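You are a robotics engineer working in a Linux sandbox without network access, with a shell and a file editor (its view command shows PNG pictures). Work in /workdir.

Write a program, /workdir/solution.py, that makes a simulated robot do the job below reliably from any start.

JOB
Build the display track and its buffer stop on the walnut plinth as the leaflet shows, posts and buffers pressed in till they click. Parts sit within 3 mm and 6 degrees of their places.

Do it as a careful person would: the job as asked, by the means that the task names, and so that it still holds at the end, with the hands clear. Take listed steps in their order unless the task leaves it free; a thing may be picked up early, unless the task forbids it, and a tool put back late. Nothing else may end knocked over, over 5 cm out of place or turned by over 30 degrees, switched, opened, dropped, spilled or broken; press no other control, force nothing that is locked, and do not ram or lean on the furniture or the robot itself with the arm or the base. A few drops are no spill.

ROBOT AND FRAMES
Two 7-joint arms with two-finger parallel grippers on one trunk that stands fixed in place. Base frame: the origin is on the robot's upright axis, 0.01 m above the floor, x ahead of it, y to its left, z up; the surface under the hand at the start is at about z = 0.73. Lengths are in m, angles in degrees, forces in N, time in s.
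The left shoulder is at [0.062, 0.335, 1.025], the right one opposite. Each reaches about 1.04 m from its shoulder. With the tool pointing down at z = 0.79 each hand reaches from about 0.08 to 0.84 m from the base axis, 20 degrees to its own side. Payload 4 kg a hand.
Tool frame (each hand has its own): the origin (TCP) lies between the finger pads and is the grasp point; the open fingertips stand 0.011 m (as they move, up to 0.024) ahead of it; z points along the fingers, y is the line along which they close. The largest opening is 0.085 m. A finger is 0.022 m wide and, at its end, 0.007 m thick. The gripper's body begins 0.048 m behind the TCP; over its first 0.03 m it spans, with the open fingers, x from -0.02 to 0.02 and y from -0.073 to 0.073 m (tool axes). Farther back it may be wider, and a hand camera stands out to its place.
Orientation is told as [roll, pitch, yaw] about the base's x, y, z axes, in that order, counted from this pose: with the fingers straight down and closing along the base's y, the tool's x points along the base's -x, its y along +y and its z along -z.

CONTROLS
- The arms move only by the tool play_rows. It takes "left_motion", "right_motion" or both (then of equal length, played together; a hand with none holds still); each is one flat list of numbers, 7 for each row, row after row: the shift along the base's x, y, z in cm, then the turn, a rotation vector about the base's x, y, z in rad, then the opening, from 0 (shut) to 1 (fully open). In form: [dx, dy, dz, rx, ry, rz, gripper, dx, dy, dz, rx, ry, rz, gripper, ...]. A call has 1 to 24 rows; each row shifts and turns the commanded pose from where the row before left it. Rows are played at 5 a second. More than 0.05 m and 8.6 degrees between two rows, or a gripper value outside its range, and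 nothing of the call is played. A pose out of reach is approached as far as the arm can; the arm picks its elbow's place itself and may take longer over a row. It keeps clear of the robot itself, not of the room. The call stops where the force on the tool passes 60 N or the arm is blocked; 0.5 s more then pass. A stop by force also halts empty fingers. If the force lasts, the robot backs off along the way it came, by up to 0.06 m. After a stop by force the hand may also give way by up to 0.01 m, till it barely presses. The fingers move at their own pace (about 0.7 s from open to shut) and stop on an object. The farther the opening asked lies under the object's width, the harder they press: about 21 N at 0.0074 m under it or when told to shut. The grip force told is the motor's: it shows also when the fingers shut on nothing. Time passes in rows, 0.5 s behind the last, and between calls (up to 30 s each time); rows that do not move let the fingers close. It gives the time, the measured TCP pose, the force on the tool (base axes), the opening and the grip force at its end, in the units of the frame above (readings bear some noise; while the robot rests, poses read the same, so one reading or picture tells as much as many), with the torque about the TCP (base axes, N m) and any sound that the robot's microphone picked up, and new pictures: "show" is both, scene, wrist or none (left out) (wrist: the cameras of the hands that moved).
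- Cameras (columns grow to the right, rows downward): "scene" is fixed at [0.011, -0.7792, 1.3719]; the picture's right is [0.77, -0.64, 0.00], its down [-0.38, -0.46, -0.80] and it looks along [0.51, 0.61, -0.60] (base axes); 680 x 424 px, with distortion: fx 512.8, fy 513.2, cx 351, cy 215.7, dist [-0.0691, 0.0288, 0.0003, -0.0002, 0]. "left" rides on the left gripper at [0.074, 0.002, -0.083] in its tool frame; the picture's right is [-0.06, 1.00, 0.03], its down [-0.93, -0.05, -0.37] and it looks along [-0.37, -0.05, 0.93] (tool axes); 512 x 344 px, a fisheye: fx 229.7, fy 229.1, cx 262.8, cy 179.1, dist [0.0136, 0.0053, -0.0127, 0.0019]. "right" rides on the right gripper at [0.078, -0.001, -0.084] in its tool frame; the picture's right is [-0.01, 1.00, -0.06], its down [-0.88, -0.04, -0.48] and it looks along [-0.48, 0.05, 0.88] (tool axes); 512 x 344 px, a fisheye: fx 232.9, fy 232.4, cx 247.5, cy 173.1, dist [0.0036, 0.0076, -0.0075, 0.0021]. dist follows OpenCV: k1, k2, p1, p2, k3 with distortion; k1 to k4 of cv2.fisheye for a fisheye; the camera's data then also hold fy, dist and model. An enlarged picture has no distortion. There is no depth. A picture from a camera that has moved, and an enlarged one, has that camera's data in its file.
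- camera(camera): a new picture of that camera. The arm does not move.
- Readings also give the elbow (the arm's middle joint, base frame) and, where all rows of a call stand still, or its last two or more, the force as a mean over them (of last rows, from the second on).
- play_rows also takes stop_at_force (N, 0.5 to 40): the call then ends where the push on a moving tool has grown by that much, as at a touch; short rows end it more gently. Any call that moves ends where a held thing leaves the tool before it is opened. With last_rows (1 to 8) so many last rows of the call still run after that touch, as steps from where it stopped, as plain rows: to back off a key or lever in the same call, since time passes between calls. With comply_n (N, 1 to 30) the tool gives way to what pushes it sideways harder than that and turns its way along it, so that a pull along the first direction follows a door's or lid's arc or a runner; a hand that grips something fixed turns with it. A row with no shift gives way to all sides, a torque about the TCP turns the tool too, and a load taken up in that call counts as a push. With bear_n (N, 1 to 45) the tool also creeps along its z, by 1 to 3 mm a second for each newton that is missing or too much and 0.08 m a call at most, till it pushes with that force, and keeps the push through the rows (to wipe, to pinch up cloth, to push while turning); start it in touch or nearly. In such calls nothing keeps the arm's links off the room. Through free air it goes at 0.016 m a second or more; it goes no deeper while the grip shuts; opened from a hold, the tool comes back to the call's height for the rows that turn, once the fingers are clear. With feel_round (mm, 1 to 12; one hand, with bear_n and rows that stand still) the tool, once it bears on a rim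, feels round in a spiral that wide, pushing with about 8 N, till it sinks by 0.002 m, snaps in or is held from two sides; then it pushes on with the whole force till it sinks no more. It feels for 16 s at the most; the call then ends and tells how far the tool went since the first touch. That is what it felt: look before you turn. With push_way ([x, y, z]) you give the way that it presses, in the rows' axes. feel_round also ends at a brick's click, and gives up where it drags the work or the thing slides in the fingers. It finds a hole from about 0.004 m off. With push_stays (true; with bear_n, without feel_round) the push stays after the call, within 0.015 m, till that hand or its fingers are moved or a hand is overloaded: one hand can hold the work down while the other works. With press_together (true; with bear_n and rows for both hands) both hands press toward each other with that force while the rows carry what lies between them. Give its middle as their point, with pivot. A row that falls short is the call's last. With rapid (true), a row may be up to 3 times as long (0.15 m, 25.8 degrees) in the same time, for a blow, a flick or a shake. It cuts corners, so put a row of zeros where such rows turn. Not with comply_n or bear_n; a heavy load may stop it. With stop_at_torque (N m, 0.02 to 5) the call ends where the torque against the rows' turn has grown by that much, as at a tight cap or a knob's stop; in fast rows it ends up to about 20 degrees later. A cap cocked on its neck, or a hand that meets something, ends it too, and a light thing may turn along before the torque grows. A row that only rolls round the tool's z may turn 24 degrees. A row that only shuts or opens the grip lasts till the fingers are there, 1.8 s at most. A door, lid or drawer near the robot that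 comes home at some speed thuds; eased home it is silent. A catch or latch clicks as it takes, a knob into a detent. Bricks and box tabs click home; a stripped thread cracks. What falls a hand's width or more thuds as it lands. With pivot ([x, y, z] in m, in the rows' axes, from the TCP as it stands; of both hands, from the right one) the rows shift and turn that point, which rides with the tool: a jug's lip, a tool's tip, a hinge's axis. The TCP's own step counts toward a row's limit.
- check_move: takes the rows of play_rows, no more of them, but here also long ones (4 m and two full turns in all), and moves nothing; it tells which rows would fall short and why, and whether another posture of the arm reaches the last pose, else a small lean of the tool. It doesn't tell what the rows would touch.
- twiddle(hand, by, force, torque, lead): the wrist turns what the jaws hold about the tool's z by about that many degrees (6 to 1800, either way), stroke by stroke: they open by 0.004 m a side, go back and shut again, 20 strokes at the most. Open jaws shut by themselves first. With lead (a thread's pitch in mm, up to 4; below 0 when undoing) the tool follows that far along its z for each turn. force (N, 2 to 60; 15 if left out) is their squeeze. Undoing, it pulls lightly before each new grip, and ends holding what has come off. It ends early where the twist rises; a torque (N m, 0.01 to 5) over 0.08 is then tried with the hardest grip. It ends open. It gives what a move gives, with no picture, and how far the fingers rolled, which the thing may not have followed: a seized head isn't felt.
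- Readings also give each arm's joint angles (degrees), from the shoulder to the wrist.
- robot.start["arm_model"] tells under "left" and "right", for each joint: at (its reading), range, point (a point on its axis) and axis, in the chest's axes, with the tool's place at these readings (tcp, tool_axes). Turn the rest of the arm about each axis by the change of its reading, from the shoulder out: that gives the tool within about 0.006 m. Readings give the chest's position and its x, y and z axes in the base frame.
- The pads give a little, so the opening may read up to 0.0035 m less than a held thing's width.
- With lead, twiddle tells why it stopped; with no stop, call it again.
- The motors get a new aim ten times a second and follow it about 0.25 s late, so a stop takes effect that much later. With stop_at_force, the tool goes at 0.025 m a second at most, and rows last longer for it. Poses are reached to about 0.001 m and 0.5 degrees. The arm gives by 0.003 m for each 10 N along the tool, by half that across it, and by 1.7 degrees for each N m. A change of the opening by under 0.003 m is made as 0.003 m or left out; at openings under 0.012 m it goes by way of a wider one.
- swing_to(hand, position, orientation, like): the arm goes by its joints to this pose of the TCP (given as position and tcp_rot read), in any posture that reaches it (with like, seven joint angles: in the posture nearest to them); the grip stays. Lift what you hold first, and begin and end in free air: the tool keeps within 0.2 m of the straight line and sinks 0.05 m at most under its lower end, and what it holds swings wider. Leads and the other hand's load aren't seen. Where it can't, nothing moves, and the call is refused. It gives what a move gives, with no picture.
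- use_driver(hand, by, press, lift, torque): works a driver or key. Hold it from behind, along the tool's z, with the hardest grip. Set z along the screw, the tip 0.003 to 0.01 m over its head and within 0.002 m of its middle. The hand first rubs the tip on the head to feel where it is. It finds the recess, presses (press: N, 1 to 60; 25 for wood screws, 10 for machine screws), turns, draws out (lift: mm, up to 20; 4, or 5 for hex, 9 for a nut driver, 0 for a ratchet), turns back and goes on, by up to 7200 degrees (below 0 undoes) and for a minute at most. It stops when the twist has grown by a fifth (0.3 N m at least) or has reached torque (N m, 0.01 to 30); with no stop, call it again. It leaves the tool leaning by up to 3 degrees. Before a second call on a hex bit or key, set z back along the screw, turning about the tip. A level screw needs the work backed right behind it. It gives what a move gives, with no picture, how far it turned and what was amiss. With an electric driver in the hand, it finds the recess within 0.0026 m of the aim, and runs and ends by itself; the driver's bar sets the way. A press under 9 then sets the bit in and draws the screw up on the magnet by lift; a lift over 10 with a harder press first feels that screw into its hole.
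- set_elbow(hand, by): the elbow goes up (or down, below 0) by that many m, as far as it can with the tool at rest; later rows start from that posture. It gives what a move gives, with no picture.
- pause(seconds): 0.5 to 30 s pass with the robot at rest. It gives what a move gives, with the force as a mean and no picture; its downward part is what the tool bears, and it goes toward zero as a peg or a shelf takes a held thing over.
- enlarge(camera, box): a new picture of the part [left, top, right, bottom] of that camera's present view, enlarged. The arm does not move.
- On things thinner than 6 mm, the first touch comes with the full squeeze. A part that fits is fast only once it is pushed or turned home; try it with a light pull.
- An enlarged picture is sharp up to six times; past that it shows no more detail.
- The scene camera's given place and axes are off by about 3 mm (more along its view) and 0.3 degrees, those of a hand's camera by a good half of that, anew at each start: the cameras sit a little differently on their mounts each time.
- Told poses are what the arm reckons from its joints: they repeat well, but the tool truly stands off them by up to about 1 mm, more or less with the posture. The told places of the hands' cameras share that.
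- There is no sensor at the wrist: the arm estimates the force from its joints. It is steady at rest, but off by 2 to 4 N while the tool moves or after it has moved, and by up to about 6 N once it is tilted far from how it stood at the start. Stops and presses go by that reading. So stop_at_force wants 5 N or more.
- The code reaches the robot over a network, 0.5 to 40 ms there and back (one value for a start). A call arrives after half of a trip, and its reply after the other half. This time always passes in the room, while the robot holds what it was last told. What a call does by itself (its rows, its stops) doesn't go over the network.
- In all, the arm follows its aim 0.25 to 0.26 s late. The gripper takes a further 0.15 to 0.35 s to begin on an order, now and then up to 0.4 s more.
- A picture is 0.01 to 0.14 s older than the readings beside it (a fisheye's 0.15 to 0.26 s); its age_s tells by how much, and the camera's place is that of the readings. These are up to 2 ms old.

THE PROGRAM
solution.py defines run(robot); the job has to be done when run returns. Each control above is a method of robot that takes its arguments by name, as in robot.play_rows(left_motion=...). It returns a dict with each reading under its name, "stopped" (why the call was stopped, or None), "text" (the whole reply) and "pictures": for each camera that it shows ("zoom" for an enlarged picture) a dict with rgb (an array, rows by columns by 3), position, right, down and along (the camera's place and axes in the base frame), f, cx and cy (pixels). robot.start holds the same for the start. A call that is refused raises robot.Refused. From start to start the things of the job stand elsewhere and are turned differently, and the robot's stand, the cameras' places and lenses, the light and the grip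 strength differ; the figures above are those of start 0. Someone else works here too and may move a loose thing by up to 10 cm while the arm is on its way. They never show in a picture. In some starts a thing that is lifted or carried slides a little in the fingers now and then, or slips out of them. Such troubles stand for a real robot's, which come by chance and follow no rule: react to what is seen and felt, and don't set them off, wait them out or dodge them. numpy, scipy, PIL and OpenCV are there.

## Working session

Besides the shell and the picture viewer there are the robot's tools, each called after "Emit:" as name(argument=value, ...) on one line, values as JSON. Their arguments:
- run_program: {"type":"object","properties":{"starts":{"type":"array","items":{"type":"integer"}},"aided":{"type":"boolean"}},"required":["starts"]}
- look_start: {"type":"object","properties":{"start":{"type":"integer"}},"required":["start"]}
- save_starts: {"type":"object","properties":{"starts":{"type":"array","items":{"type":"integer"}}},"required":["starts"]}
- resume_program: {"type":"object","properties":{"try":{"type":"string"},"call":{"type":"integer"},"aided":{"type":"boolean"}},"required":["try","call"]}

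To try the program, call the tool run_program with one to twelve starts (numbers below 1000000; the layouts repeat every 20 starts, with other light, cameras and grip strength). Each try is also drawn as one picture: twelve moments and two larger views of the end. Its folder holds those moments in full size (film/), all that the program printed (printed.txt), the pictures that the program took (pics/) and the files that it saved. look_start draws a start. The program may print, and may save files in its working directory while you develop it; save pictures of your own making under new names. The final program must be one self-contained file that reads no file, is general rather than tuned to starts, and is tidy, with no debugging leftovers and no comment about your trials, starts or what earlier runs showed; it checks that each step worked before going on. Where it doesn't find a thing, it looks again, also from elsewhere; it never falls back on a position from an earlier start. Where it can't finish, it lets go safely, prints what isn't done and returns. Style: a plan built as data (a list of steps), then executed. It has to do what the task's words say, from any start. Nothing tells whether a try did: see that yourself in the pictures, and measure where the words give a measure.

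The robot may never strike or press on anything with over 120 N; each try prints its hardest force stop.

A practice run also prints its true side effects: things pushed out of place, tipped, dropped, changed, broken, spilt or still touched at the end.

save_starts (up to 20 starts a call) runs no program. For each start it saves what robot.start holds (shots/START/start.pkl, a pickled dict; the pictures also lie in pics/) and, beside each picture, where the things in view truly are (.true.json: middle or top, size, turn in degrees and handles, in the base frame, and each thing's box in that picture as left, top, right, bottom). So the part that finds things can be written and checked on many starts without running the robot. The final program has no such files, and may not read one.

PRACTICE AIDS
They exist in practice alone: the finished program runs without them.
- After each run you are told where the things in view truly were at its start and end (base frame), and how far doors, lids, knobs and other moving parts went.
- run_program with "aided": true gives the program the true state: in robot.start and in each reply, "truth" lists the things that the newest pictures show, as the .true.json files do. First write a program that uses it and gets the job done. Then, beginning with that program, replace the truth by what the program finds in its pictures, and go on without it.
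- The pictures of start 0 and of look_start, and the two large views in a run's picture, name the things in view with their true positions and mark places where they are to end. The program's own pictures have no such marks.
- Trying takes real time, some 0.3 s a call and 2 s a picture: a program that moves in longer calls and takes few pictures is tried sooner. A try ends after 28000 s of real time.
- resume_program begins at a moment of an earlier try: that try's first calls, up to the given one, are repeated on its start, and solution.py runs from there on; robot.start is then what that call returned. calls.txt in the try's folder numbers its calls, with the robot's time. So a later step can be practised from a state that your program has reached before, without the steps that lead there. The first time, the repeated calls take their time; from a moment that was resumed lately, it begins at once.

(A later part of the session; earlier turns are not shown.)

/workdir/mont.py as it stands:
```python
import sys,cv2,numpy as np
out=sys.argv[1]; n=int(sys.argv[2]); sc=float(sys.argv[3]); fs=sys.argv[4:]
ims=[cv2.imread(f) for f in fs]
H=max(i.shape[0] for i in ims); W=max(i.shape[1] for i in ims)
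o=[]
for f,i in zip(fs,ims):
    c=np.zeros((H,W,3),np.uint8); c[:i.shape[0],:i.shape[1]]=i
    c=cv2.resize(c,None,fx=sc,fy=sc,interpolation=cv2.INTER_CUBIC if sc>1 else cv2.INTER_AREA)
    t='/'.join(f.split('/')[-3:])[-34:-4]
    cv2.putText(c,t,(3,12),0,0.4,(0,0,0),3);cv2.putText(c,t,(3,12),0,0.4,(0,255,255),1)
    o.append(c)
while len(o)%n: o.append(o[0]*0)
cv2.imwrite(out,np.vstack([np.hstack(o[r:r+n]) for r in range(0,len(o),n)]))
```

View /workdir/runs/096_start229/film.png

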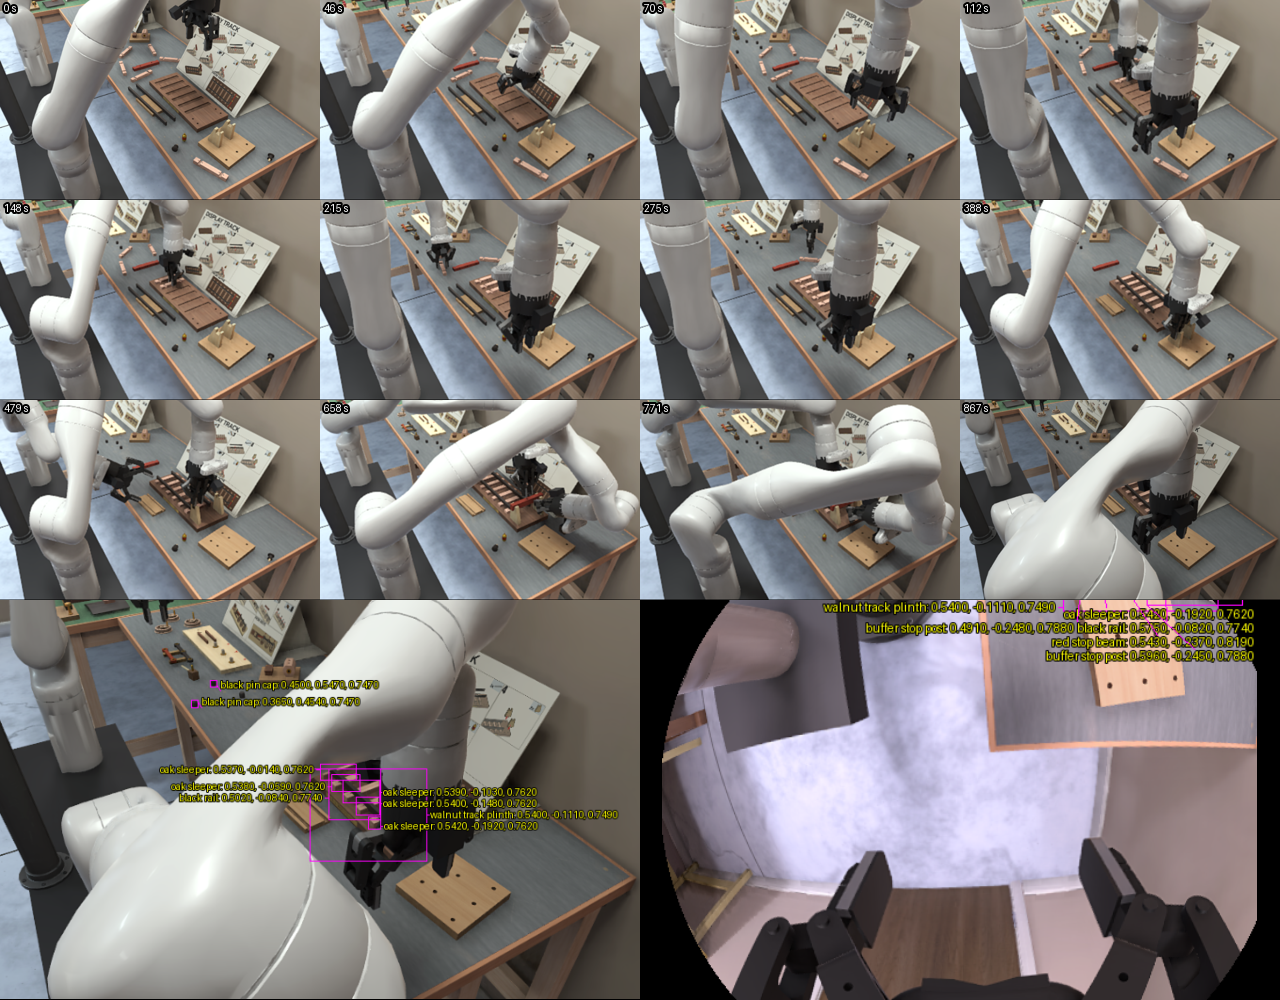

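```bash
cd /workdir && cat runs/096_start229/printed.txt; cat dev/measure.py; ls runs/096_start229 runs/096_start229/film; ls runs/096_start229/pics | tail -8
```

```text
"""Reads end positions (mm), as copied from the run replies: plinth x y z yaw, 6 sleepers, 2 rails, beam, lantern, 2 posts, 2 buffers."""
import sys,numpy as np
for line in sys.stdin:
    if not line.strip(): continue
    name,*v=line.replace(';',' ').split(); v=np.array(v,float); c,yaw,P=v[:3],v[3],v[4:].reshape(-1,3)-v[:3]
    best=None
    for dy in np.arange(-.5,.51,.1):
        a=np.radians(yaw+dy); Q=P@np.array([[np.cos(a),-np.sin(a),0],[np.sin(a),np.cos(a),0],[0,0,1]])
        Q=np.vstack([Q[:6][np.argsort(Q[:6,0])],*(Q[i:i+2][np.argsort(Q[i:i+2,1])] for i in (6,10,12)),Q[8:10]])
        N=np.array([(x,0,13) for x in range(-140,81,44)]+[(-28,-36,24),(-28,36,24),(134,-52,38.5),(134,52,38.5),(113,-30,69),(113,30,69),(124,0,69),(124,0,89.5)])
        s=(Q[:6,0]-Q[:6,0].mean())@(N[:6,0]+30)/np.sum((N[:6,0]+30)**2); e=np.linalg.norm(Q-s*N,axis=1)
        if best is None or e.sum()<best[1].sum(): best=s,e
    print(name,'scale %.3f worst %.1f mm'%(best[0],best[1].max()),np.round(best[1],1))
runs/096_start229:
calls.txt
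film
film.png
pics
printed.txt
solution.py

runs/096_start229/film:
00_0s.png
01_46s.png
02_70s.png
03_112s.png
04_148s.png
05_215s.png
06_275s.png
07_388s.png
08_479s.png
09_658s.png
10_771s.png
11_867s.png
629_zoom.json
629_zoom.png
636_zoom.json
636_zoom.png
640_zoom.json
640_zoom.png
643_zoom.json
643_zoom.png
```

```bash
cd /workdir && tail -12 runs/096_start229/calls.txt | cut -c1-260; python3 mont.py /tmp/m229.png 3 0.8 $(ls runs/096_start229/pics/*.png | tail -6); sed -n 520,620p src/70_builder.py
```

```text
585 854.4 s enlarge
586 854.8 s check_move
587 856.5 s play_rows
588 859.4 s play_rows
589 859.4 s enlarge
590 860.2 s check_move
591 861.7 s play_rows
592 861.8 s enlarge
593 863.1 s play_rows
594 863.9 s play_rows
595 863.9 s check_move
596 867.2 s play_rows
            short = self.check(rail)[0]
            if abs(short) < limit * MM:
                return
            self.slide(rail, short * self.bench.seat(rail)[:3, 0])
        raise Setback("the rail is not centred")

    def attempt(self, step):
        if step.name not in self.bench.built:
            self.insert(step, self.fetch(step.kind, self.bench.seat(step), self.helpers(step)))
        if step.clicks:
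            self.click_home(step)
        if step.strains:
            self.press(step.strains, BEAM_OVER_POST, 32)
        if step.slides:
            self.centre(step)
        elif step.leeway:
            self.true_up(step.into or step)
        else:
            self.check(step)
        if step is BEAM:
            self.check_facing()

    def complete(self, step):
        """Works at a step until it is seen to be done."""
        used = 0
        while used < TRIES:
            try:
                if used:
                    self.free_hands()
                    self.find_work()
                return self.attempt(step)
            except Setback as setback:
                print(f"{step.name}: {setback}")
                used += setback.tries
        raise Setback(f"{step.name} could not be fitted")

    def retire(self):
        """Lets go of everything safely and takes both hands away from the work."""
        if self.bench:
            with suppress(Setback):
                self.free_hands()
            for arm in self.arms:
                with suppress(Setback):
                    self.park(arm)


def run(robot):
    builder, to_do = Builder(robot), list(PLAN)
    try:
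        builder.survey()
        while to_do:
            builder.complete(to_do[0])
            del to_do[0]
    except Setback as setback:
        print(f"Stopped: {setback}. Not done: {', '.join(step.name for step in dict.fromkeys(to_do))}.")
    builder.retire()
```

View /tmp/m229.png

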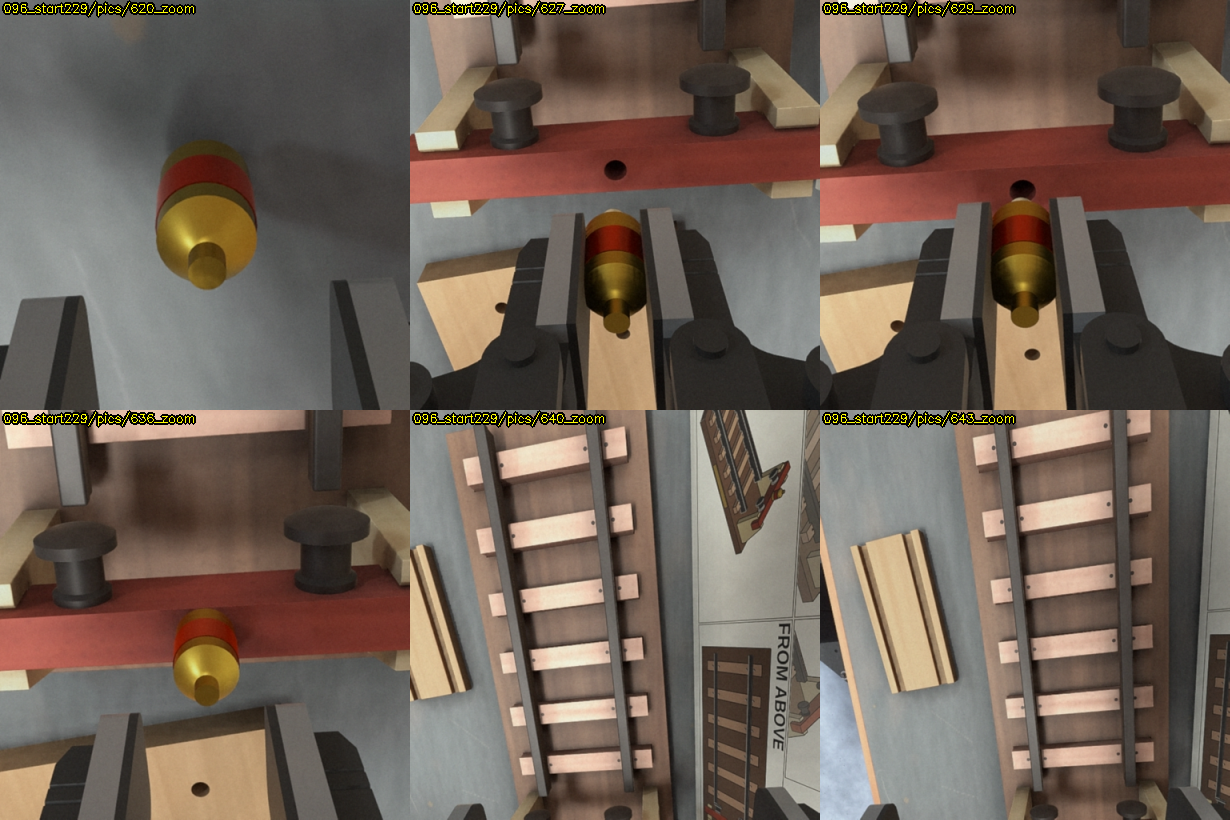

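```bash
cd /workdir && grep -n "PLAN" -B22 -A8 src/15_kit.py | tail -70; grep -n "def park" -A22 src/*.py; grep -n "def go_look" -A32 src/65_scout.py
```

```text
116-    leeway: float = 0
117-    clicks: bool = False
118-    into: "Step" = None
119-    slides: bool = False
120-    brace: tuple = ()
121-    strains: "Step" = None
122-
123-
124-RAIL_HEIGHT = 19 - POCKET_DEPTH
125-SLEEPERS = [Step(f"sleeper {n}", "sleeper", frame((x, 0, 8 - POCKET_DEPTH)) @ turn(Z, 90), -Z, POCKET_DEPTH)
126-            for n, x in enumerate(POCKETS, 1)]
127-RAILS = [Step(f"rail {n}", "rail", frame((-28, y, RAIL_HEIGHT)), -Z, 6, slides=True)
128-         for n, y in enumerate((36, -36), 1)]
129-POSTS = [Step(f"post {n}", "post", frame((134, y, 0)), -Z, 9, 5, clicks=True) for n, y in enumerate((52, -52), 1)]
130-BEAM = Step("beam", "beam", frame((124, 0, 59)) @ turn(Z, 90), -Z, 18, 5)
131-BUFFERS = [Step(f"buffer {n}", "buffer", frame((117, y, 59)) @ turn(Y, -90), X, 9, 5,
132-                clicks=True, into=BEAM, brace=(0, -y / 10, -14), strains=POSTS[n - 1])
133-           for n, y in enumerate(BUFFER_HOLES, 1)]
134-LANTERN = Step("lantern", "lantern", frame((124, 0, 70)), -Z, 9, into=BEAM)
135-BUFFER_STOP = [*POSTS, BEAM, *BUFFERS, LANTERN]
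136-
137-# Rails can slide while other parts are fitted. A step that comes up again is checked, and put right if need be.
138:PLAN = [*SLEEPERS, *RAILS, RAILS[0], *BUFFER_STOP, *RAILS]
139-
140-
src/65_scout.py:66:    def park(self, arm):
src/65_scout.py-67-        """Takes the arm to its own side; the other one goes first if it is in the way."""
src/65_scout.py-68-        if apart(arm.pose, self.berth(arm))[0] > 20 * MM and not self.follow_route(arm, self.berth(arm)):
src/65_scout.py-69-            self.follow_route(self.other(arm), self.berth(self.other(arm)))
src/65_scout.py-70-            self.travel(arm, self.berth(arm))
src/65_scout.py-71-        with suppress(Setback):
src/65_scout.py-72-            arm.raise_elbow()
src/65_scout.py-73-
src/65_scout.py-74-    def go_look(self, target, offset):
src/65_scout.py-75-        arm, tool = plan_vantage(self.arms, self.bench.room(), target, offset)
src/65_scout.py-76-        self.park(self.other(arm))
src/65_scout.py-77-        self.travel(arm, tool)
src/65_scout.py-78-        arm.set_jaws(FULL_OPENING)
src/65_scout.py-79-        return arm
src/65_scout.py-80-
src/65_scout.py-81-    def look_from_aside(self, holder):
src/65_scout.py-82-        """A picture of what one hand holds, taken by the other from across the pads."""
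src/65_scout.py-83-        arm, part = self.other(holder), holder.carried(holder.pose)[0]
src/65_scout.py-84-        across = holder.pose[:3, 1] * np.sign(holder.pose[:3, 1] @ (-1, arm.side, 0))
src/65_scout.py-85-        _, tool = plan_vantage([arm], self.room_for(arm), part.middle, 0.23 * across + (0, 0.08 * arm.side, 0.15))
src/65_scout.py-86-        if apart(arm.pose, tool)[0] > 40 * MM:
src/65_scout.py-87-            self.travel(arm, tool)
src/65_scout.py-88-            arm.set_jaws(FULL_OPENING)
74:    def go_look(self, target, offset):
75-        arm, tool = plan_vantage(self.arms, self.bench.room(), target, offset)
76-        self.park(self.other(arm))
77-        self.travel(arm, tool)
78-        arm.set_jaws(FULL_OPENING)
79-        return arm
80-
81-    def look_from_aside(self, holder):
82-        """A picture of what one hand holds, taken by the other from across the pads."""
83-        arm, part = self.other(holder), holder.carried(holder.pose)[0]
84-        across = holder.pose[:3, 1] * np.sign(holder.pose[:3, 1] @ (-1, arm.side, 0))
85-        _, tool = plan_vantage([arm], self.room_for(arm), part.middle, 0.23 * across + (0, 0.08 * arm.side, 0.15))
86-        if apart(arm.pose, tool)[0] > 40 * MM:
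87-            self.travel(arm, tool)
88-            arm.set_jaws(FULL_OPENING)
89-        view = arm.look(around(part.corners, 45 * MM))
90-        view.riders += holder.body(holder.pose, holder.width)
91-        work = self.bench.work()
92-        seen, score = fit(work, [view], spread(1.5, 0.3), [part])
93-        if score > FAIR_FIT:
94-            view.told = work.pose @ inverse(seen.pose) @ view.told
95-        return view
96-
97-    def lay_out(self, plinth, scale, views):
98-        bench = Bench(plinth, scale)
99-        rough = ROUGH_TABLE.at(frame(bench.height * Z))
100-        bench.table = find_table([Chart(view, rough, [plinth]) for view in views], plinth)
101-        bench.fixtures["leaflet"] = find_leaflet(views, bench.table, [plinth])
102-        self.bench = bench
103-
104-    def get_bearings(self, x, y, lean):
105-        """Finds the plinth, the table and the leaflet, and sets both cameras true on the plinth."""
106-        for arm in self.arms:
```

Emit:
run_program(starts=[230,231,232,233,234,235])

```text
start 230: the program ran to its end; ended at 979 s after 693 calls; force stops 0; side effects: none; picture: runs/097_start230/film.png
truly, at the start (base frame, m): walnut track plinth middle [0.597, 0.127, 0.758], turned 102.0 degrees; oak sleeper middle [0.495, 0.456, 0.756], turned -103.0 degrees; oak sleeper middle [0.535, -0.285, 0.756], turned 176.0 degrees; oak sleeper middle [0.474, 0.4, 0.756], turned -78.0 degrees; oak sleeper middle [0.759, 0.37, 0.756], turned -100.0 degrees; oak sleeper middle [0.603, 0.378, 0.756], turned -79.0 degrees; oak sleeper middle [0.459, 0.341, 0.756], turned -99.0 degrees; black rail middle [0.453, 0.041, 0.763], turned -85.0 degrees; black rail middle [0.49, 0.044, 0.763], turned -85.0 degrees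; red stop beam middle [0.636, 0.477, 0.755], turned -46.0 degrees; brass stop lantern middle [0.566, -0.093, 0.766], turned 125.0 degrees; buffer stop post middle [0.638, -0.18, 0.791], turned 83.0 degrees; buffer stop post middle [0.691, -0.187, 0.791], turned 83.0 degrees; black buffer middle [0.59, -0.17, 0.756], turned -14.0 degrees; black buffer middle [0.776, -0.303, 0.756], turned 75.0 degrees; grooved rail holder middle [0.472, 0.043, 0.754], turned -85.0 degrees
truly, at the end (base frame, m): walnut track plinth middle [0.597, 0.13, 0.758], turned 102.0 degrees; oak sleeper middle [0.581, 0.205, 0.771], turned 102.0 degrees; oak sleeper middle [0.599, 0.122, 0.771], turned 102.0 degrees; oak sleeper middle [0.616, 0.04, 0.771], turned 102.0 degrees; oak sleeper middle [0.59, 0.163, 0.771], turned 102.0 degrees; oak sleeper middle [0.625, -0.002, 0.771], turned -78.0 degrees; oak sleeper middle [0.607, 0.081, 0.771], turned -78.0 degrees; black rail middle [0.637, 0.11, 0.781], turned -78.0 degrees; black rail middle [0.569, 0.096, 0.781], turned -78.0 degrees; red stop beam middle [0.573, 0.246, 0.824], turned 12.0 degrees; brass stop lantern middle [0.573, 0.246, 0.844], turned -50.0 degrees; buffer stop post middle [0.522, 0.245, 0.795], turned 102.0 degrees; buffer stop post middle [0.619, 0.266, 0.795], turned 102.0 degrees; black buffer middle [0.547, 0.23, 0.824], turned -167.0 degrees; black buffer middle [0.603, 0.242, 0.824], turned 11.0 degrees; black pin cap middle [0.426, 0.567, 0.756], turned -119.0 degrees

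start 231: the program ran to its end; ended at 845 s after 575 calls; force stops 0; side effects: none; picture: runs/097_start231/film.png
truly, at the start (base frame, m): walnut track plinth middle [0.51, -0.052, 0.751], turned -100.0 degrees; oak sleeper middle [0.472, 0.272, 0.749], turned -97.0 degrees; oak sleeper middle [0.421, 0.357, 0.749], turned 147.0 degrees; oak sleeper middle [0.518, 0.39, 0.749], turned -146.0 degrees; oak sleeper middle [0.589, 0.175, 0.749], turned -134.0 degrees; oak sleeper middle [0.723, 0.185, 0.749], turned 85.0 degrees; oak sleeper middle [0.741, 0.351, 0.749], turned -105.0 degrees; black rail middle [0.313, -0.068, 0.75], turned 76.0 degrees; black rail middle [0.404, -0.016, 0.756], turned -101.0 degrees; red stop beam middle [0.318, -0.381, 0.748], turned 46.0 degrees; brass stop lantern middle [0.424, -0.44, 0.76], turned -155.0 degrees; buffer stop post middle [0.446, -0.294, 0.788], turned 86.0 degrees; buffer stop post middle [0.506, -0.299, 0.788], turned 86.0 degrees; black buffer middle [0.33, -0.225, 0.749], turned 115.0 degrees; black buffer middle [0.391, -0.258, 0.749], turned -36.0 degrees; buffer parts holder middle [0.474, -0.327, 0.749], turned -94.0 degrees
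truly, at the end (base frame, m): walnut track plinth middle [0.51, -0.052, 0.751], turned -100.0 degrees; oak sleeper middle [0.519, 0.004, 0.765], turned -100.0 degrees; oak sleeper middle [0.535, 0.097, 0.765], turned 80.0 degrees; oak sleeper middle [0.527, 0.051, 0.765], turned -100.0 degrees; oak sleeper middle [0.511, -0.043, 0.765], turned -100.0 degrees; oak sleeper middle [0.495, -0.136, 0.765], turned -100.0 degrees; oak sleeper middle [0.503, -0.09, 0.765], turned -100.0 degrees; black rail middle [0.553, -0.028, 0.777], turned 80.0 degrees; black rail middle [0.476, -0.015, 0.777], turned -100.0 degrees; red stop beam middle [0.487, -0.183, 0.825], turned 170.0 degrees; brass stop lantern middle [0.487, -0.183, 0.847], turned -15.0 degrees; buffer stop post middle [0.43, -0.184, 0.792], turned -100.0 degrees; buffer stop post middle [0.541, -0.203, 0.792], turned -100.0 degrees; black buffer middle [0.457, -0.166, 0.825], turned -8.0 degrees; black buffer middle [0.521, -0.176, 0.825], turned 168.0 degrees; black pin cap middle [0.472, 0.518, 0.748], turned -109.0 degrees
beam: the fingers did not get hold of the part

start 232: the program ran to its end; ended at 1018 s after 722 calls; force stops 0; side effects: none; picture: runs/097_start232/film.png
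truly, at the start (base frame, m): walnut track plinth middle [0.528, -0.056, 0.755], turned -98.0 degrees; oak sleeper middle [0.5, 0.198, 0.753], turned -11.0 degrees; oak sleeper middle [0.522, 0.467, 0.753], turned -1.0 degrees; oak sleeper middle [0.444, 0.353, 0.753], turned -118.0 degrees; oak sleeper middle [0.424, -0.353, 0.753], turned 104.0 degrees; oak sleeper middle [0.443, 0.444, 0.753], turned -153.0 degrees; oak sleeper middle [0.716, 0.396, 0.753], turned -42.0 degrees; black rail middle [0.391, 0.01, 0.76], turned -92.0 degrees; black rail middle [0.427, 0.009, 0.76], turned -92.0 degrees; red stop beam middle [0.744, 0.279, 0.752], turned -37.0 degrees; brass stop lantern middle [0.443, -0.294, 0.763], turned 99.0 degrees; buffer stop post middle [0.556, -0.282, 0.788], turned 85.0 degrees; buffer stop post middle [0.609, -0.286, 0.788], turned 85.0 degrees; black buffer middle [0.715, -0.323, 0.753], turned -39.0 degrees; black buffer middle [0.654, -0.293, 0.753], turned -76.0 degrees; buffer parts holder middle [0.58, -0.311, 0.753], turned -95.0 degrees
truly, at the end (base frame, m): walnut track plinth middle [0.528, -0.056, 0.755], turned -98.0 degrees; oak sleeper middle [0.54, 0.034, 0.767], turned -97.0 degrees; oak sleeper middle [0.545, 0.076, 0.767], turned -98.0 degrees; oak sleeper middle [0.529, -0.049, 0.767], turned -97.0 degrees; oak sleeper middle [0.534, -0.007, 0.767], turned 83.0 degrees; oak sleeper middle [0.524, -0.09, 0.767], turned -97.0 degrees; oak sleeper middle [0.518, -0.132, 0.767], turned -98.0 degrees; black rail middle [0.565, -0.034, 0.778], turned -97.0 degrees; black rail middle [0.498, -0.026, 0.778], turned -97.0 degrees; red stop beam middle [0.512, -0.172, 0.821], turned 173.0 degrees; buffer stop post middle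 [0.561, -0.189, 0.792], turned -98.0 degrees; buffer stop post middle [0.462, -0.176, 0.792], turned -98.0 degrees; black buffer middle [0.542, -0.165, 0.821], turned 19.0 degrees; black buffer middle [0.486, -0.158, 0.82], turned -7.0 degrees; black pin cap middle [0.427, 0.532, 0.753], turned -107.0 degrees; black pin cap middle [0.473, 0.561, 0.753], turned -108.0 degrees

start 233: the program ran to its end; ended at 923 s after 667 calls; force stops 0; side effects: none; picture: runs/097_start233/film.png
truly, at the start (base frame, m): walnut track plinth middle [0.464, -0.107, 0.743], turned -88.0 degrees; oak sleeper middle [0.33, 0.172, 0.741], turned -13.0 degrees; oak sleeper middle [0.484, 0.136, 0.741], turned 22.0 degrees; oak sleeper middle [0.619, 0.307, 0.741], turned -81.0 degrees; oak sleeper middle [0.592, 0.128, 0.741], turned -95.0 degrees; oak sleeper middle [0.589, 0.201, 0.741], turned 47.0 degrees; oak sleeper middle [0.36, -0.382, 0.741], turned -151.0 degrees; black rail middle [0.322, -0.063, 0.748], turned -89.0 degrees; black rail middle [0.36, -0.062, 0.748], turned -89.0 degrees; red stop beam middle [0.43, 0.312, 0.74], turned 152.0 degrees; brass stop lantern middle [0.396, -0.513, 0.752], turned 102.0 degrees; buffer stop post middle [0.471, -0.392, 0.777], turned 90.0 degrees; buffer stop post middle [0.527, -0.392, 0.777], turned 90.0 degrees; black buffer middle [0.29, -0.221, 0.741], turned 159.0 degrees; black buffer middle [0.596, -0.512, 0.741], turned -5.0 degrees; display track leaflet middle [0.663, -0.127, 0.864], turned -93.0 degrees
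truly, at the end (base frame, m): walnut track plinth middle [0.465, -0.111, 0.743], turned -88.0 degrees; oak sleeper middle [0.464, -0.059, 0.756], turned 92.0 degrees; oak sleeper middle [0.465, -0.103, 0.756], turned 92.0 degrees; oak sleeper middle [0.462, 0.028, 0.756], turned 92.0 degrees; oak sleeper middle [0.466, -0.147, 0.756], turned 92.0 degrees; oak sleeper middle [0.463, -0.015, 0.756], turned 92.0 degrees; oak sleeper middle [0.468, -0.191, 0.756], turned -88.0 degrees; black rail middle [0.501, -0.082, 0.767], turned -88.0 degrees; black rail middle [0.429, -0.084, 0.767], turned -88.0 degrees; red stop beam middle [0.469, -0.235, 0.812], turned -179.0 degrees; brass stop lantern middle [0.469, -0.235, 0.832], turned -136.0 degrees; buffer stop post middle [0.417, -0.246, 0.781], turned -89.0 degrees; buffer stop post middle [0.521, -0.243, 0.781], turned -88.0 degrees; black buffer middle [0.498, -0.223, 0.812], turned 2.0 degrees; black buffer middle [0.439, -0.224, 0.812], turned 2.0 degrees; black pin cap middle [0.399, 0.499, 0.741], turned -96.0 degrees

start 234: the program ran to its end; ended at 827 s after 574 calls; force stops 0; side effects: none; picture: runs/097_start234/film.png
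truly, at the start (base frame, m): walnut track plinth middle [0.467, -0.099, 0.747], turned -104.0 degrees; oak sleeper middle [0.465, 0.347, 0.745], turned -35.0 degrees; oak sleeper middle [0.395, 0.195, 0.745], turned 22.0 degrees; oak sleeper middle [0.498, 0.238, 0.745], turned -176.0 degrees; oak sleeper middle [0.521, 0.147, 0.745], turned -80.0 degrees; oak sleeper middle [0.596, 0.27, 0.745], turned -109.0 degrees; oak sleeper middle [0.58, 0.32, 0.745], turned -98.0 degrees; black rail middle [0.295, -0.046, 0.746], turned -100.0 degrees; black rail middle [0.366, -0.08, 0.752], turned -98.0 degrees; red stop beam middle [0.335, -0.389, 0.744], turned -48.0 degrees; brass stop lantern middle [0.587, -0.315, 0.755], turned -121.0 degrees; buffer stop post middle [0.471, -0.338, 0.781], turned 74.0 degrees; buffer stop post middle [0.523, -0.353, 0.781], turned 74.0 degrees; black buffer middle [0.592, -0.363, 0.745], turned -148.0 degrees; black buffer middle [0.456, -0.468, 0.745], turned -68.0 degrees; buffer parts holder middle [0.49, -0.372, 0.745], turned -106.0 degrees
truly, at the end (base frame, m): walnut track plinth middle [0.467, -0.098, 0.747], turned -104.0 degrees; oak sleeper middle [0.479, -0.05, 0.76], turned -104.0 degrees; oak sleeper middle [0.459, -0.132, 0.76], turned 76.0 degrees; oak sleeper middle [0.5, 0.033, 0.76], turned -104.0 degrees; oak sleeper middle [0.49, -0.008, 0.76], turned -104.0 degrees; oak sleeper middle [0.469, -0.091, 0.76], turned -104.0 degrees; oak sleeper middle [0.448, -0.174, 0.76], turned -104.0 degrees; black rail middle [0.44, -0.064, 0.77], turned -104.0 degrees; black rail middle [0.508, -0.08, 0.77], turned -104.0 degrees; red stop beam middle [0.439, -0.214, 0.814], turned 166.0 degrees; brass stop lantern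 middle [0.439, -0.213, 0.834], turned -164.0 degrees; buffer stop post middle [0.387, -0.211, 0.785], turned -104.0 degrees; buffer stop post middle [0.485, -0.236, 0.785], turned -104.0 degrees; black buffer middle [0.47, -0.21, 0.814], turned -11.0 degrees; black buffer middle [0.413, -0.196, 0.814], turned -10.0 degrees; black pin cap middle [0.421, 0.533, 0.745], turned -74.0 degrees

start 235: the program ran to its end; ended at 1019 s after 729 calls; force stops 0; side effects: none; picture: runs/097_start235/film.png
truly, at the start (base frame, m): walnut track plinth middle [0.624, -0.014, 0.74], turned -82.0 degrees; oak sleeper middle [0.512, 0.261, 0.738], turned -107.0 degrees; oak sleeper middle [0.541, 0.314, 0.738], turned -74.0 degrees; oak sleeper middle [0.752, 0.383, 0.738], turned -177.0 degrees; oak sleeper middle [0.794, 0.214, 0.738], turned -101.0 degrees; oak sleeper middle [0.51, 0.382, 0.738], turned 144.0 degrees; oak sleeper middle [0.544, -0.4, 0.738], turned -88.0 degrees; black rail middle [0.49, -0.052, 0.745], turned -85.0 degrees; black rail middle [0.524, -0.042, 0.745], turned -85.0 degrees; red stop beam middle [0.662, 0.368, 0.737], turned 98.0 degrees; brass stop lantern middle [0.468, -0.239, 0.748], turned -154.0 degrees; buffer stop post middle [0.57, -0.256, 0.772], turned 100.0 degrees; buffer stop post middle [0.621, -0.247, 0.772], turned 100.0 degrees; black buffer middle [0.75, -0.433, 0.738], turned -35.0 degrees; black buffer middle [0.783, -0.258, 0.738], turned -47.0 degrees; buffer parts holder middle [0.6, -0.278, 0.738], turned -80.0 degrees
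truly, at the end (base frame, m): walnut track plinth middle [0.624, -0.014, 0.74], turned -82.0 degrees; oak sleeper middle [0.635, -0.088, 0.752], turned -82.0 degrees; oak sleeper middle [0.607, 0.115, 0.752], turned -82.0 degrees; oak sleeper middle [0.618, 0.034, 0.752], turned -82.0 degrees; oak sleeper middle [0.629, -0.048, 0.752], turned -82.0 degrees; oak sleeper middle [0.613, 0.074, 0.752], turned 98.0 degrees; oak sleeper middle [0.624, -0.007, 0.752], turned -82.0 degrees; black rail middle [0.654, 0.017, 0.762], turned 98.0 degrees; black rail middle [0.588, 0.006, 0.762], turned -82.0 degrees; red stop beam middle [0.64, -0.129, 0.804], turned -172.0 degrees; brass stop lantern middle [0.64, -0.129, 0.824], turned 4.0 degrees; buffer stop post middle [0.593, -0.145, 0.776], turned -82.0 degrees; buffer stop post middle [0.689, -0.131, 0.776], turned -82.0 degrees; black buffer middle [0.666, -0.114, 0.804], turned -172.0 degrees; black buffer middle [0.611, -0.122, 0.804], turned -172.0 degrees; black pin cap middle [0.493, 0.519, 0.738], turned -124.0 degrees
```

```bash
cd /workdir && sed -i 's/e.sum()<best\[1\].sum()/np.nansum(e)<np.nansum(best[1])/; s/best\[1\].max()/np.nanmax(best[1])/' dev/measure.py && python3 dev/measure.py <<'E'
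229 540 -111 749 -89; 536 31 762; 540 -148 762; 539 -103 762; 537 -14 762; 542 -192 762; 538 -59 762; 575 -82 774; 502 -84 774; 543 -237 819; nan nan nan; 596 -245 788; 491 -248 788; 573 -224 819; 512 -226 819
230 597 130 758 102; 581 205 771; 599 122 771; 616 40 771; 590 163 771; 625 -2 771; 607 81 771; 637 110 781; 569 96 781; 573 246 824; 573 246 844; 522 245 795; 619 266 795; 547 230 824; 603 242 824
231 510 -52 751 -100; 519 4 765; 535 97 765; 527 51 765; 511 -43 765; 495 -136 765; 503 -90 765; 553 -28 777; 476 -15 777; 487 -183 825; 487 -183 847; 430 -184 792; 541 -203 792; 457 -166 825; 521 -176 825
232 528 -56 755 -98; 540 34 767; 545 76 767; 529 -49 767; 534 -7 767; 524 -90 767; 518 -132 767; 565 -34 778; 498 -26 778; 512 -172 821; nan nan nan; 561 -189 792; 462 -176 792; 542 -165 821; 486 -158 820
233 465 -111 743 -88; 464 -59 756; 465 -103 756; 462 28 756; 466 -147 756; 463 -15 756; 468 -191 756; 501 -82 767; 429 -84 767; 469 -235 812; 469 -235 832; 417 -246 781; 521 -243 781; 498 -223 812; 439 -224 812
234 467 -98 747 -104; 479 -50 760; 459 -132 760; 500 33 760; 490 -8 760; 469 -91 760; 448 -174 760; 440 -64 770; 508 -80 770; 439 -214 814; 439 -213 834; 387 -211 785; 485 -236 785; 470 -210 814; 413 -196 814
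235 624 -14 740 -82; 635 -88 752; 607 115 752; 618 34 752; 629 -48 752; 613 74 752; 624 -7 752; 654 17 762; 588 6 762; 640 -129 804; 640 -129 824; 593 -145 776; 689 -131 776; 666 -114 804; 611 -122 804
E
for s in 230 231 232 233 234 235; do echo "$s: $(cat runs/097_start$s/printed.txt) clicks: $(grep -ci click runs/097_start$s/calls.txt)"; done; python3 mont.py /tmp/m232.png 3 0.8 $(ls runs/097_start232/pics/*.png | tail -6)
```

```text
229 scale 1.014 worst 1.1 mm [0.3 0.6 1.  0.8 1.1 0.2 1.1 1.1 0.3 0.5 0.7 0.8 0.4 nan]
230 scale 0.959 worst 1.1 mm [0.9 0.5 0.6 0.8 1.  0.6 1.1 0.7 0.3 0.6 0.3 0.5 0.7 0.7]
231 scale 1.077 worst 1.5 mm [0.8 1.3 1.  0.7 0.5 1.  1.2 1.  0.9 1.  0.7 1.5 0.7 0.8]
232 scale 0.952 worst 1.4 mm [0.6 0.7 0.6 0.7 0.6 0.6 1.  0.5 0.4 0.7 1.2 1.4 1.2 nan]
233 scale 0.997 worst 1.0 mm [1.  0.7 0.5 0.2 0.1 0.8 0.7 0.9 0.4 0.6 0.9 0.3 0.7 0.7]
234 scale 0.969 worst 1.9 mm [0.9 0.8 1.  0.7 0.6 0.9 0.9 0.7 1.2 0.8 1.5 1.7 1.1 1.9]
235 scale 0.932 worst 1.5 mm [1.  1.4 0.7 1.1 0.9 0.8 1.5 0.7 0.7 0.2 0.4 0.6 0.6 0.8]
230:  clicks: 0
231: beam: the fingers did not get hold of the part clicks: 0
232:  clicks: 0
233:  clicks: 0
234:  clicks: 0
235:  clicks: 0
```

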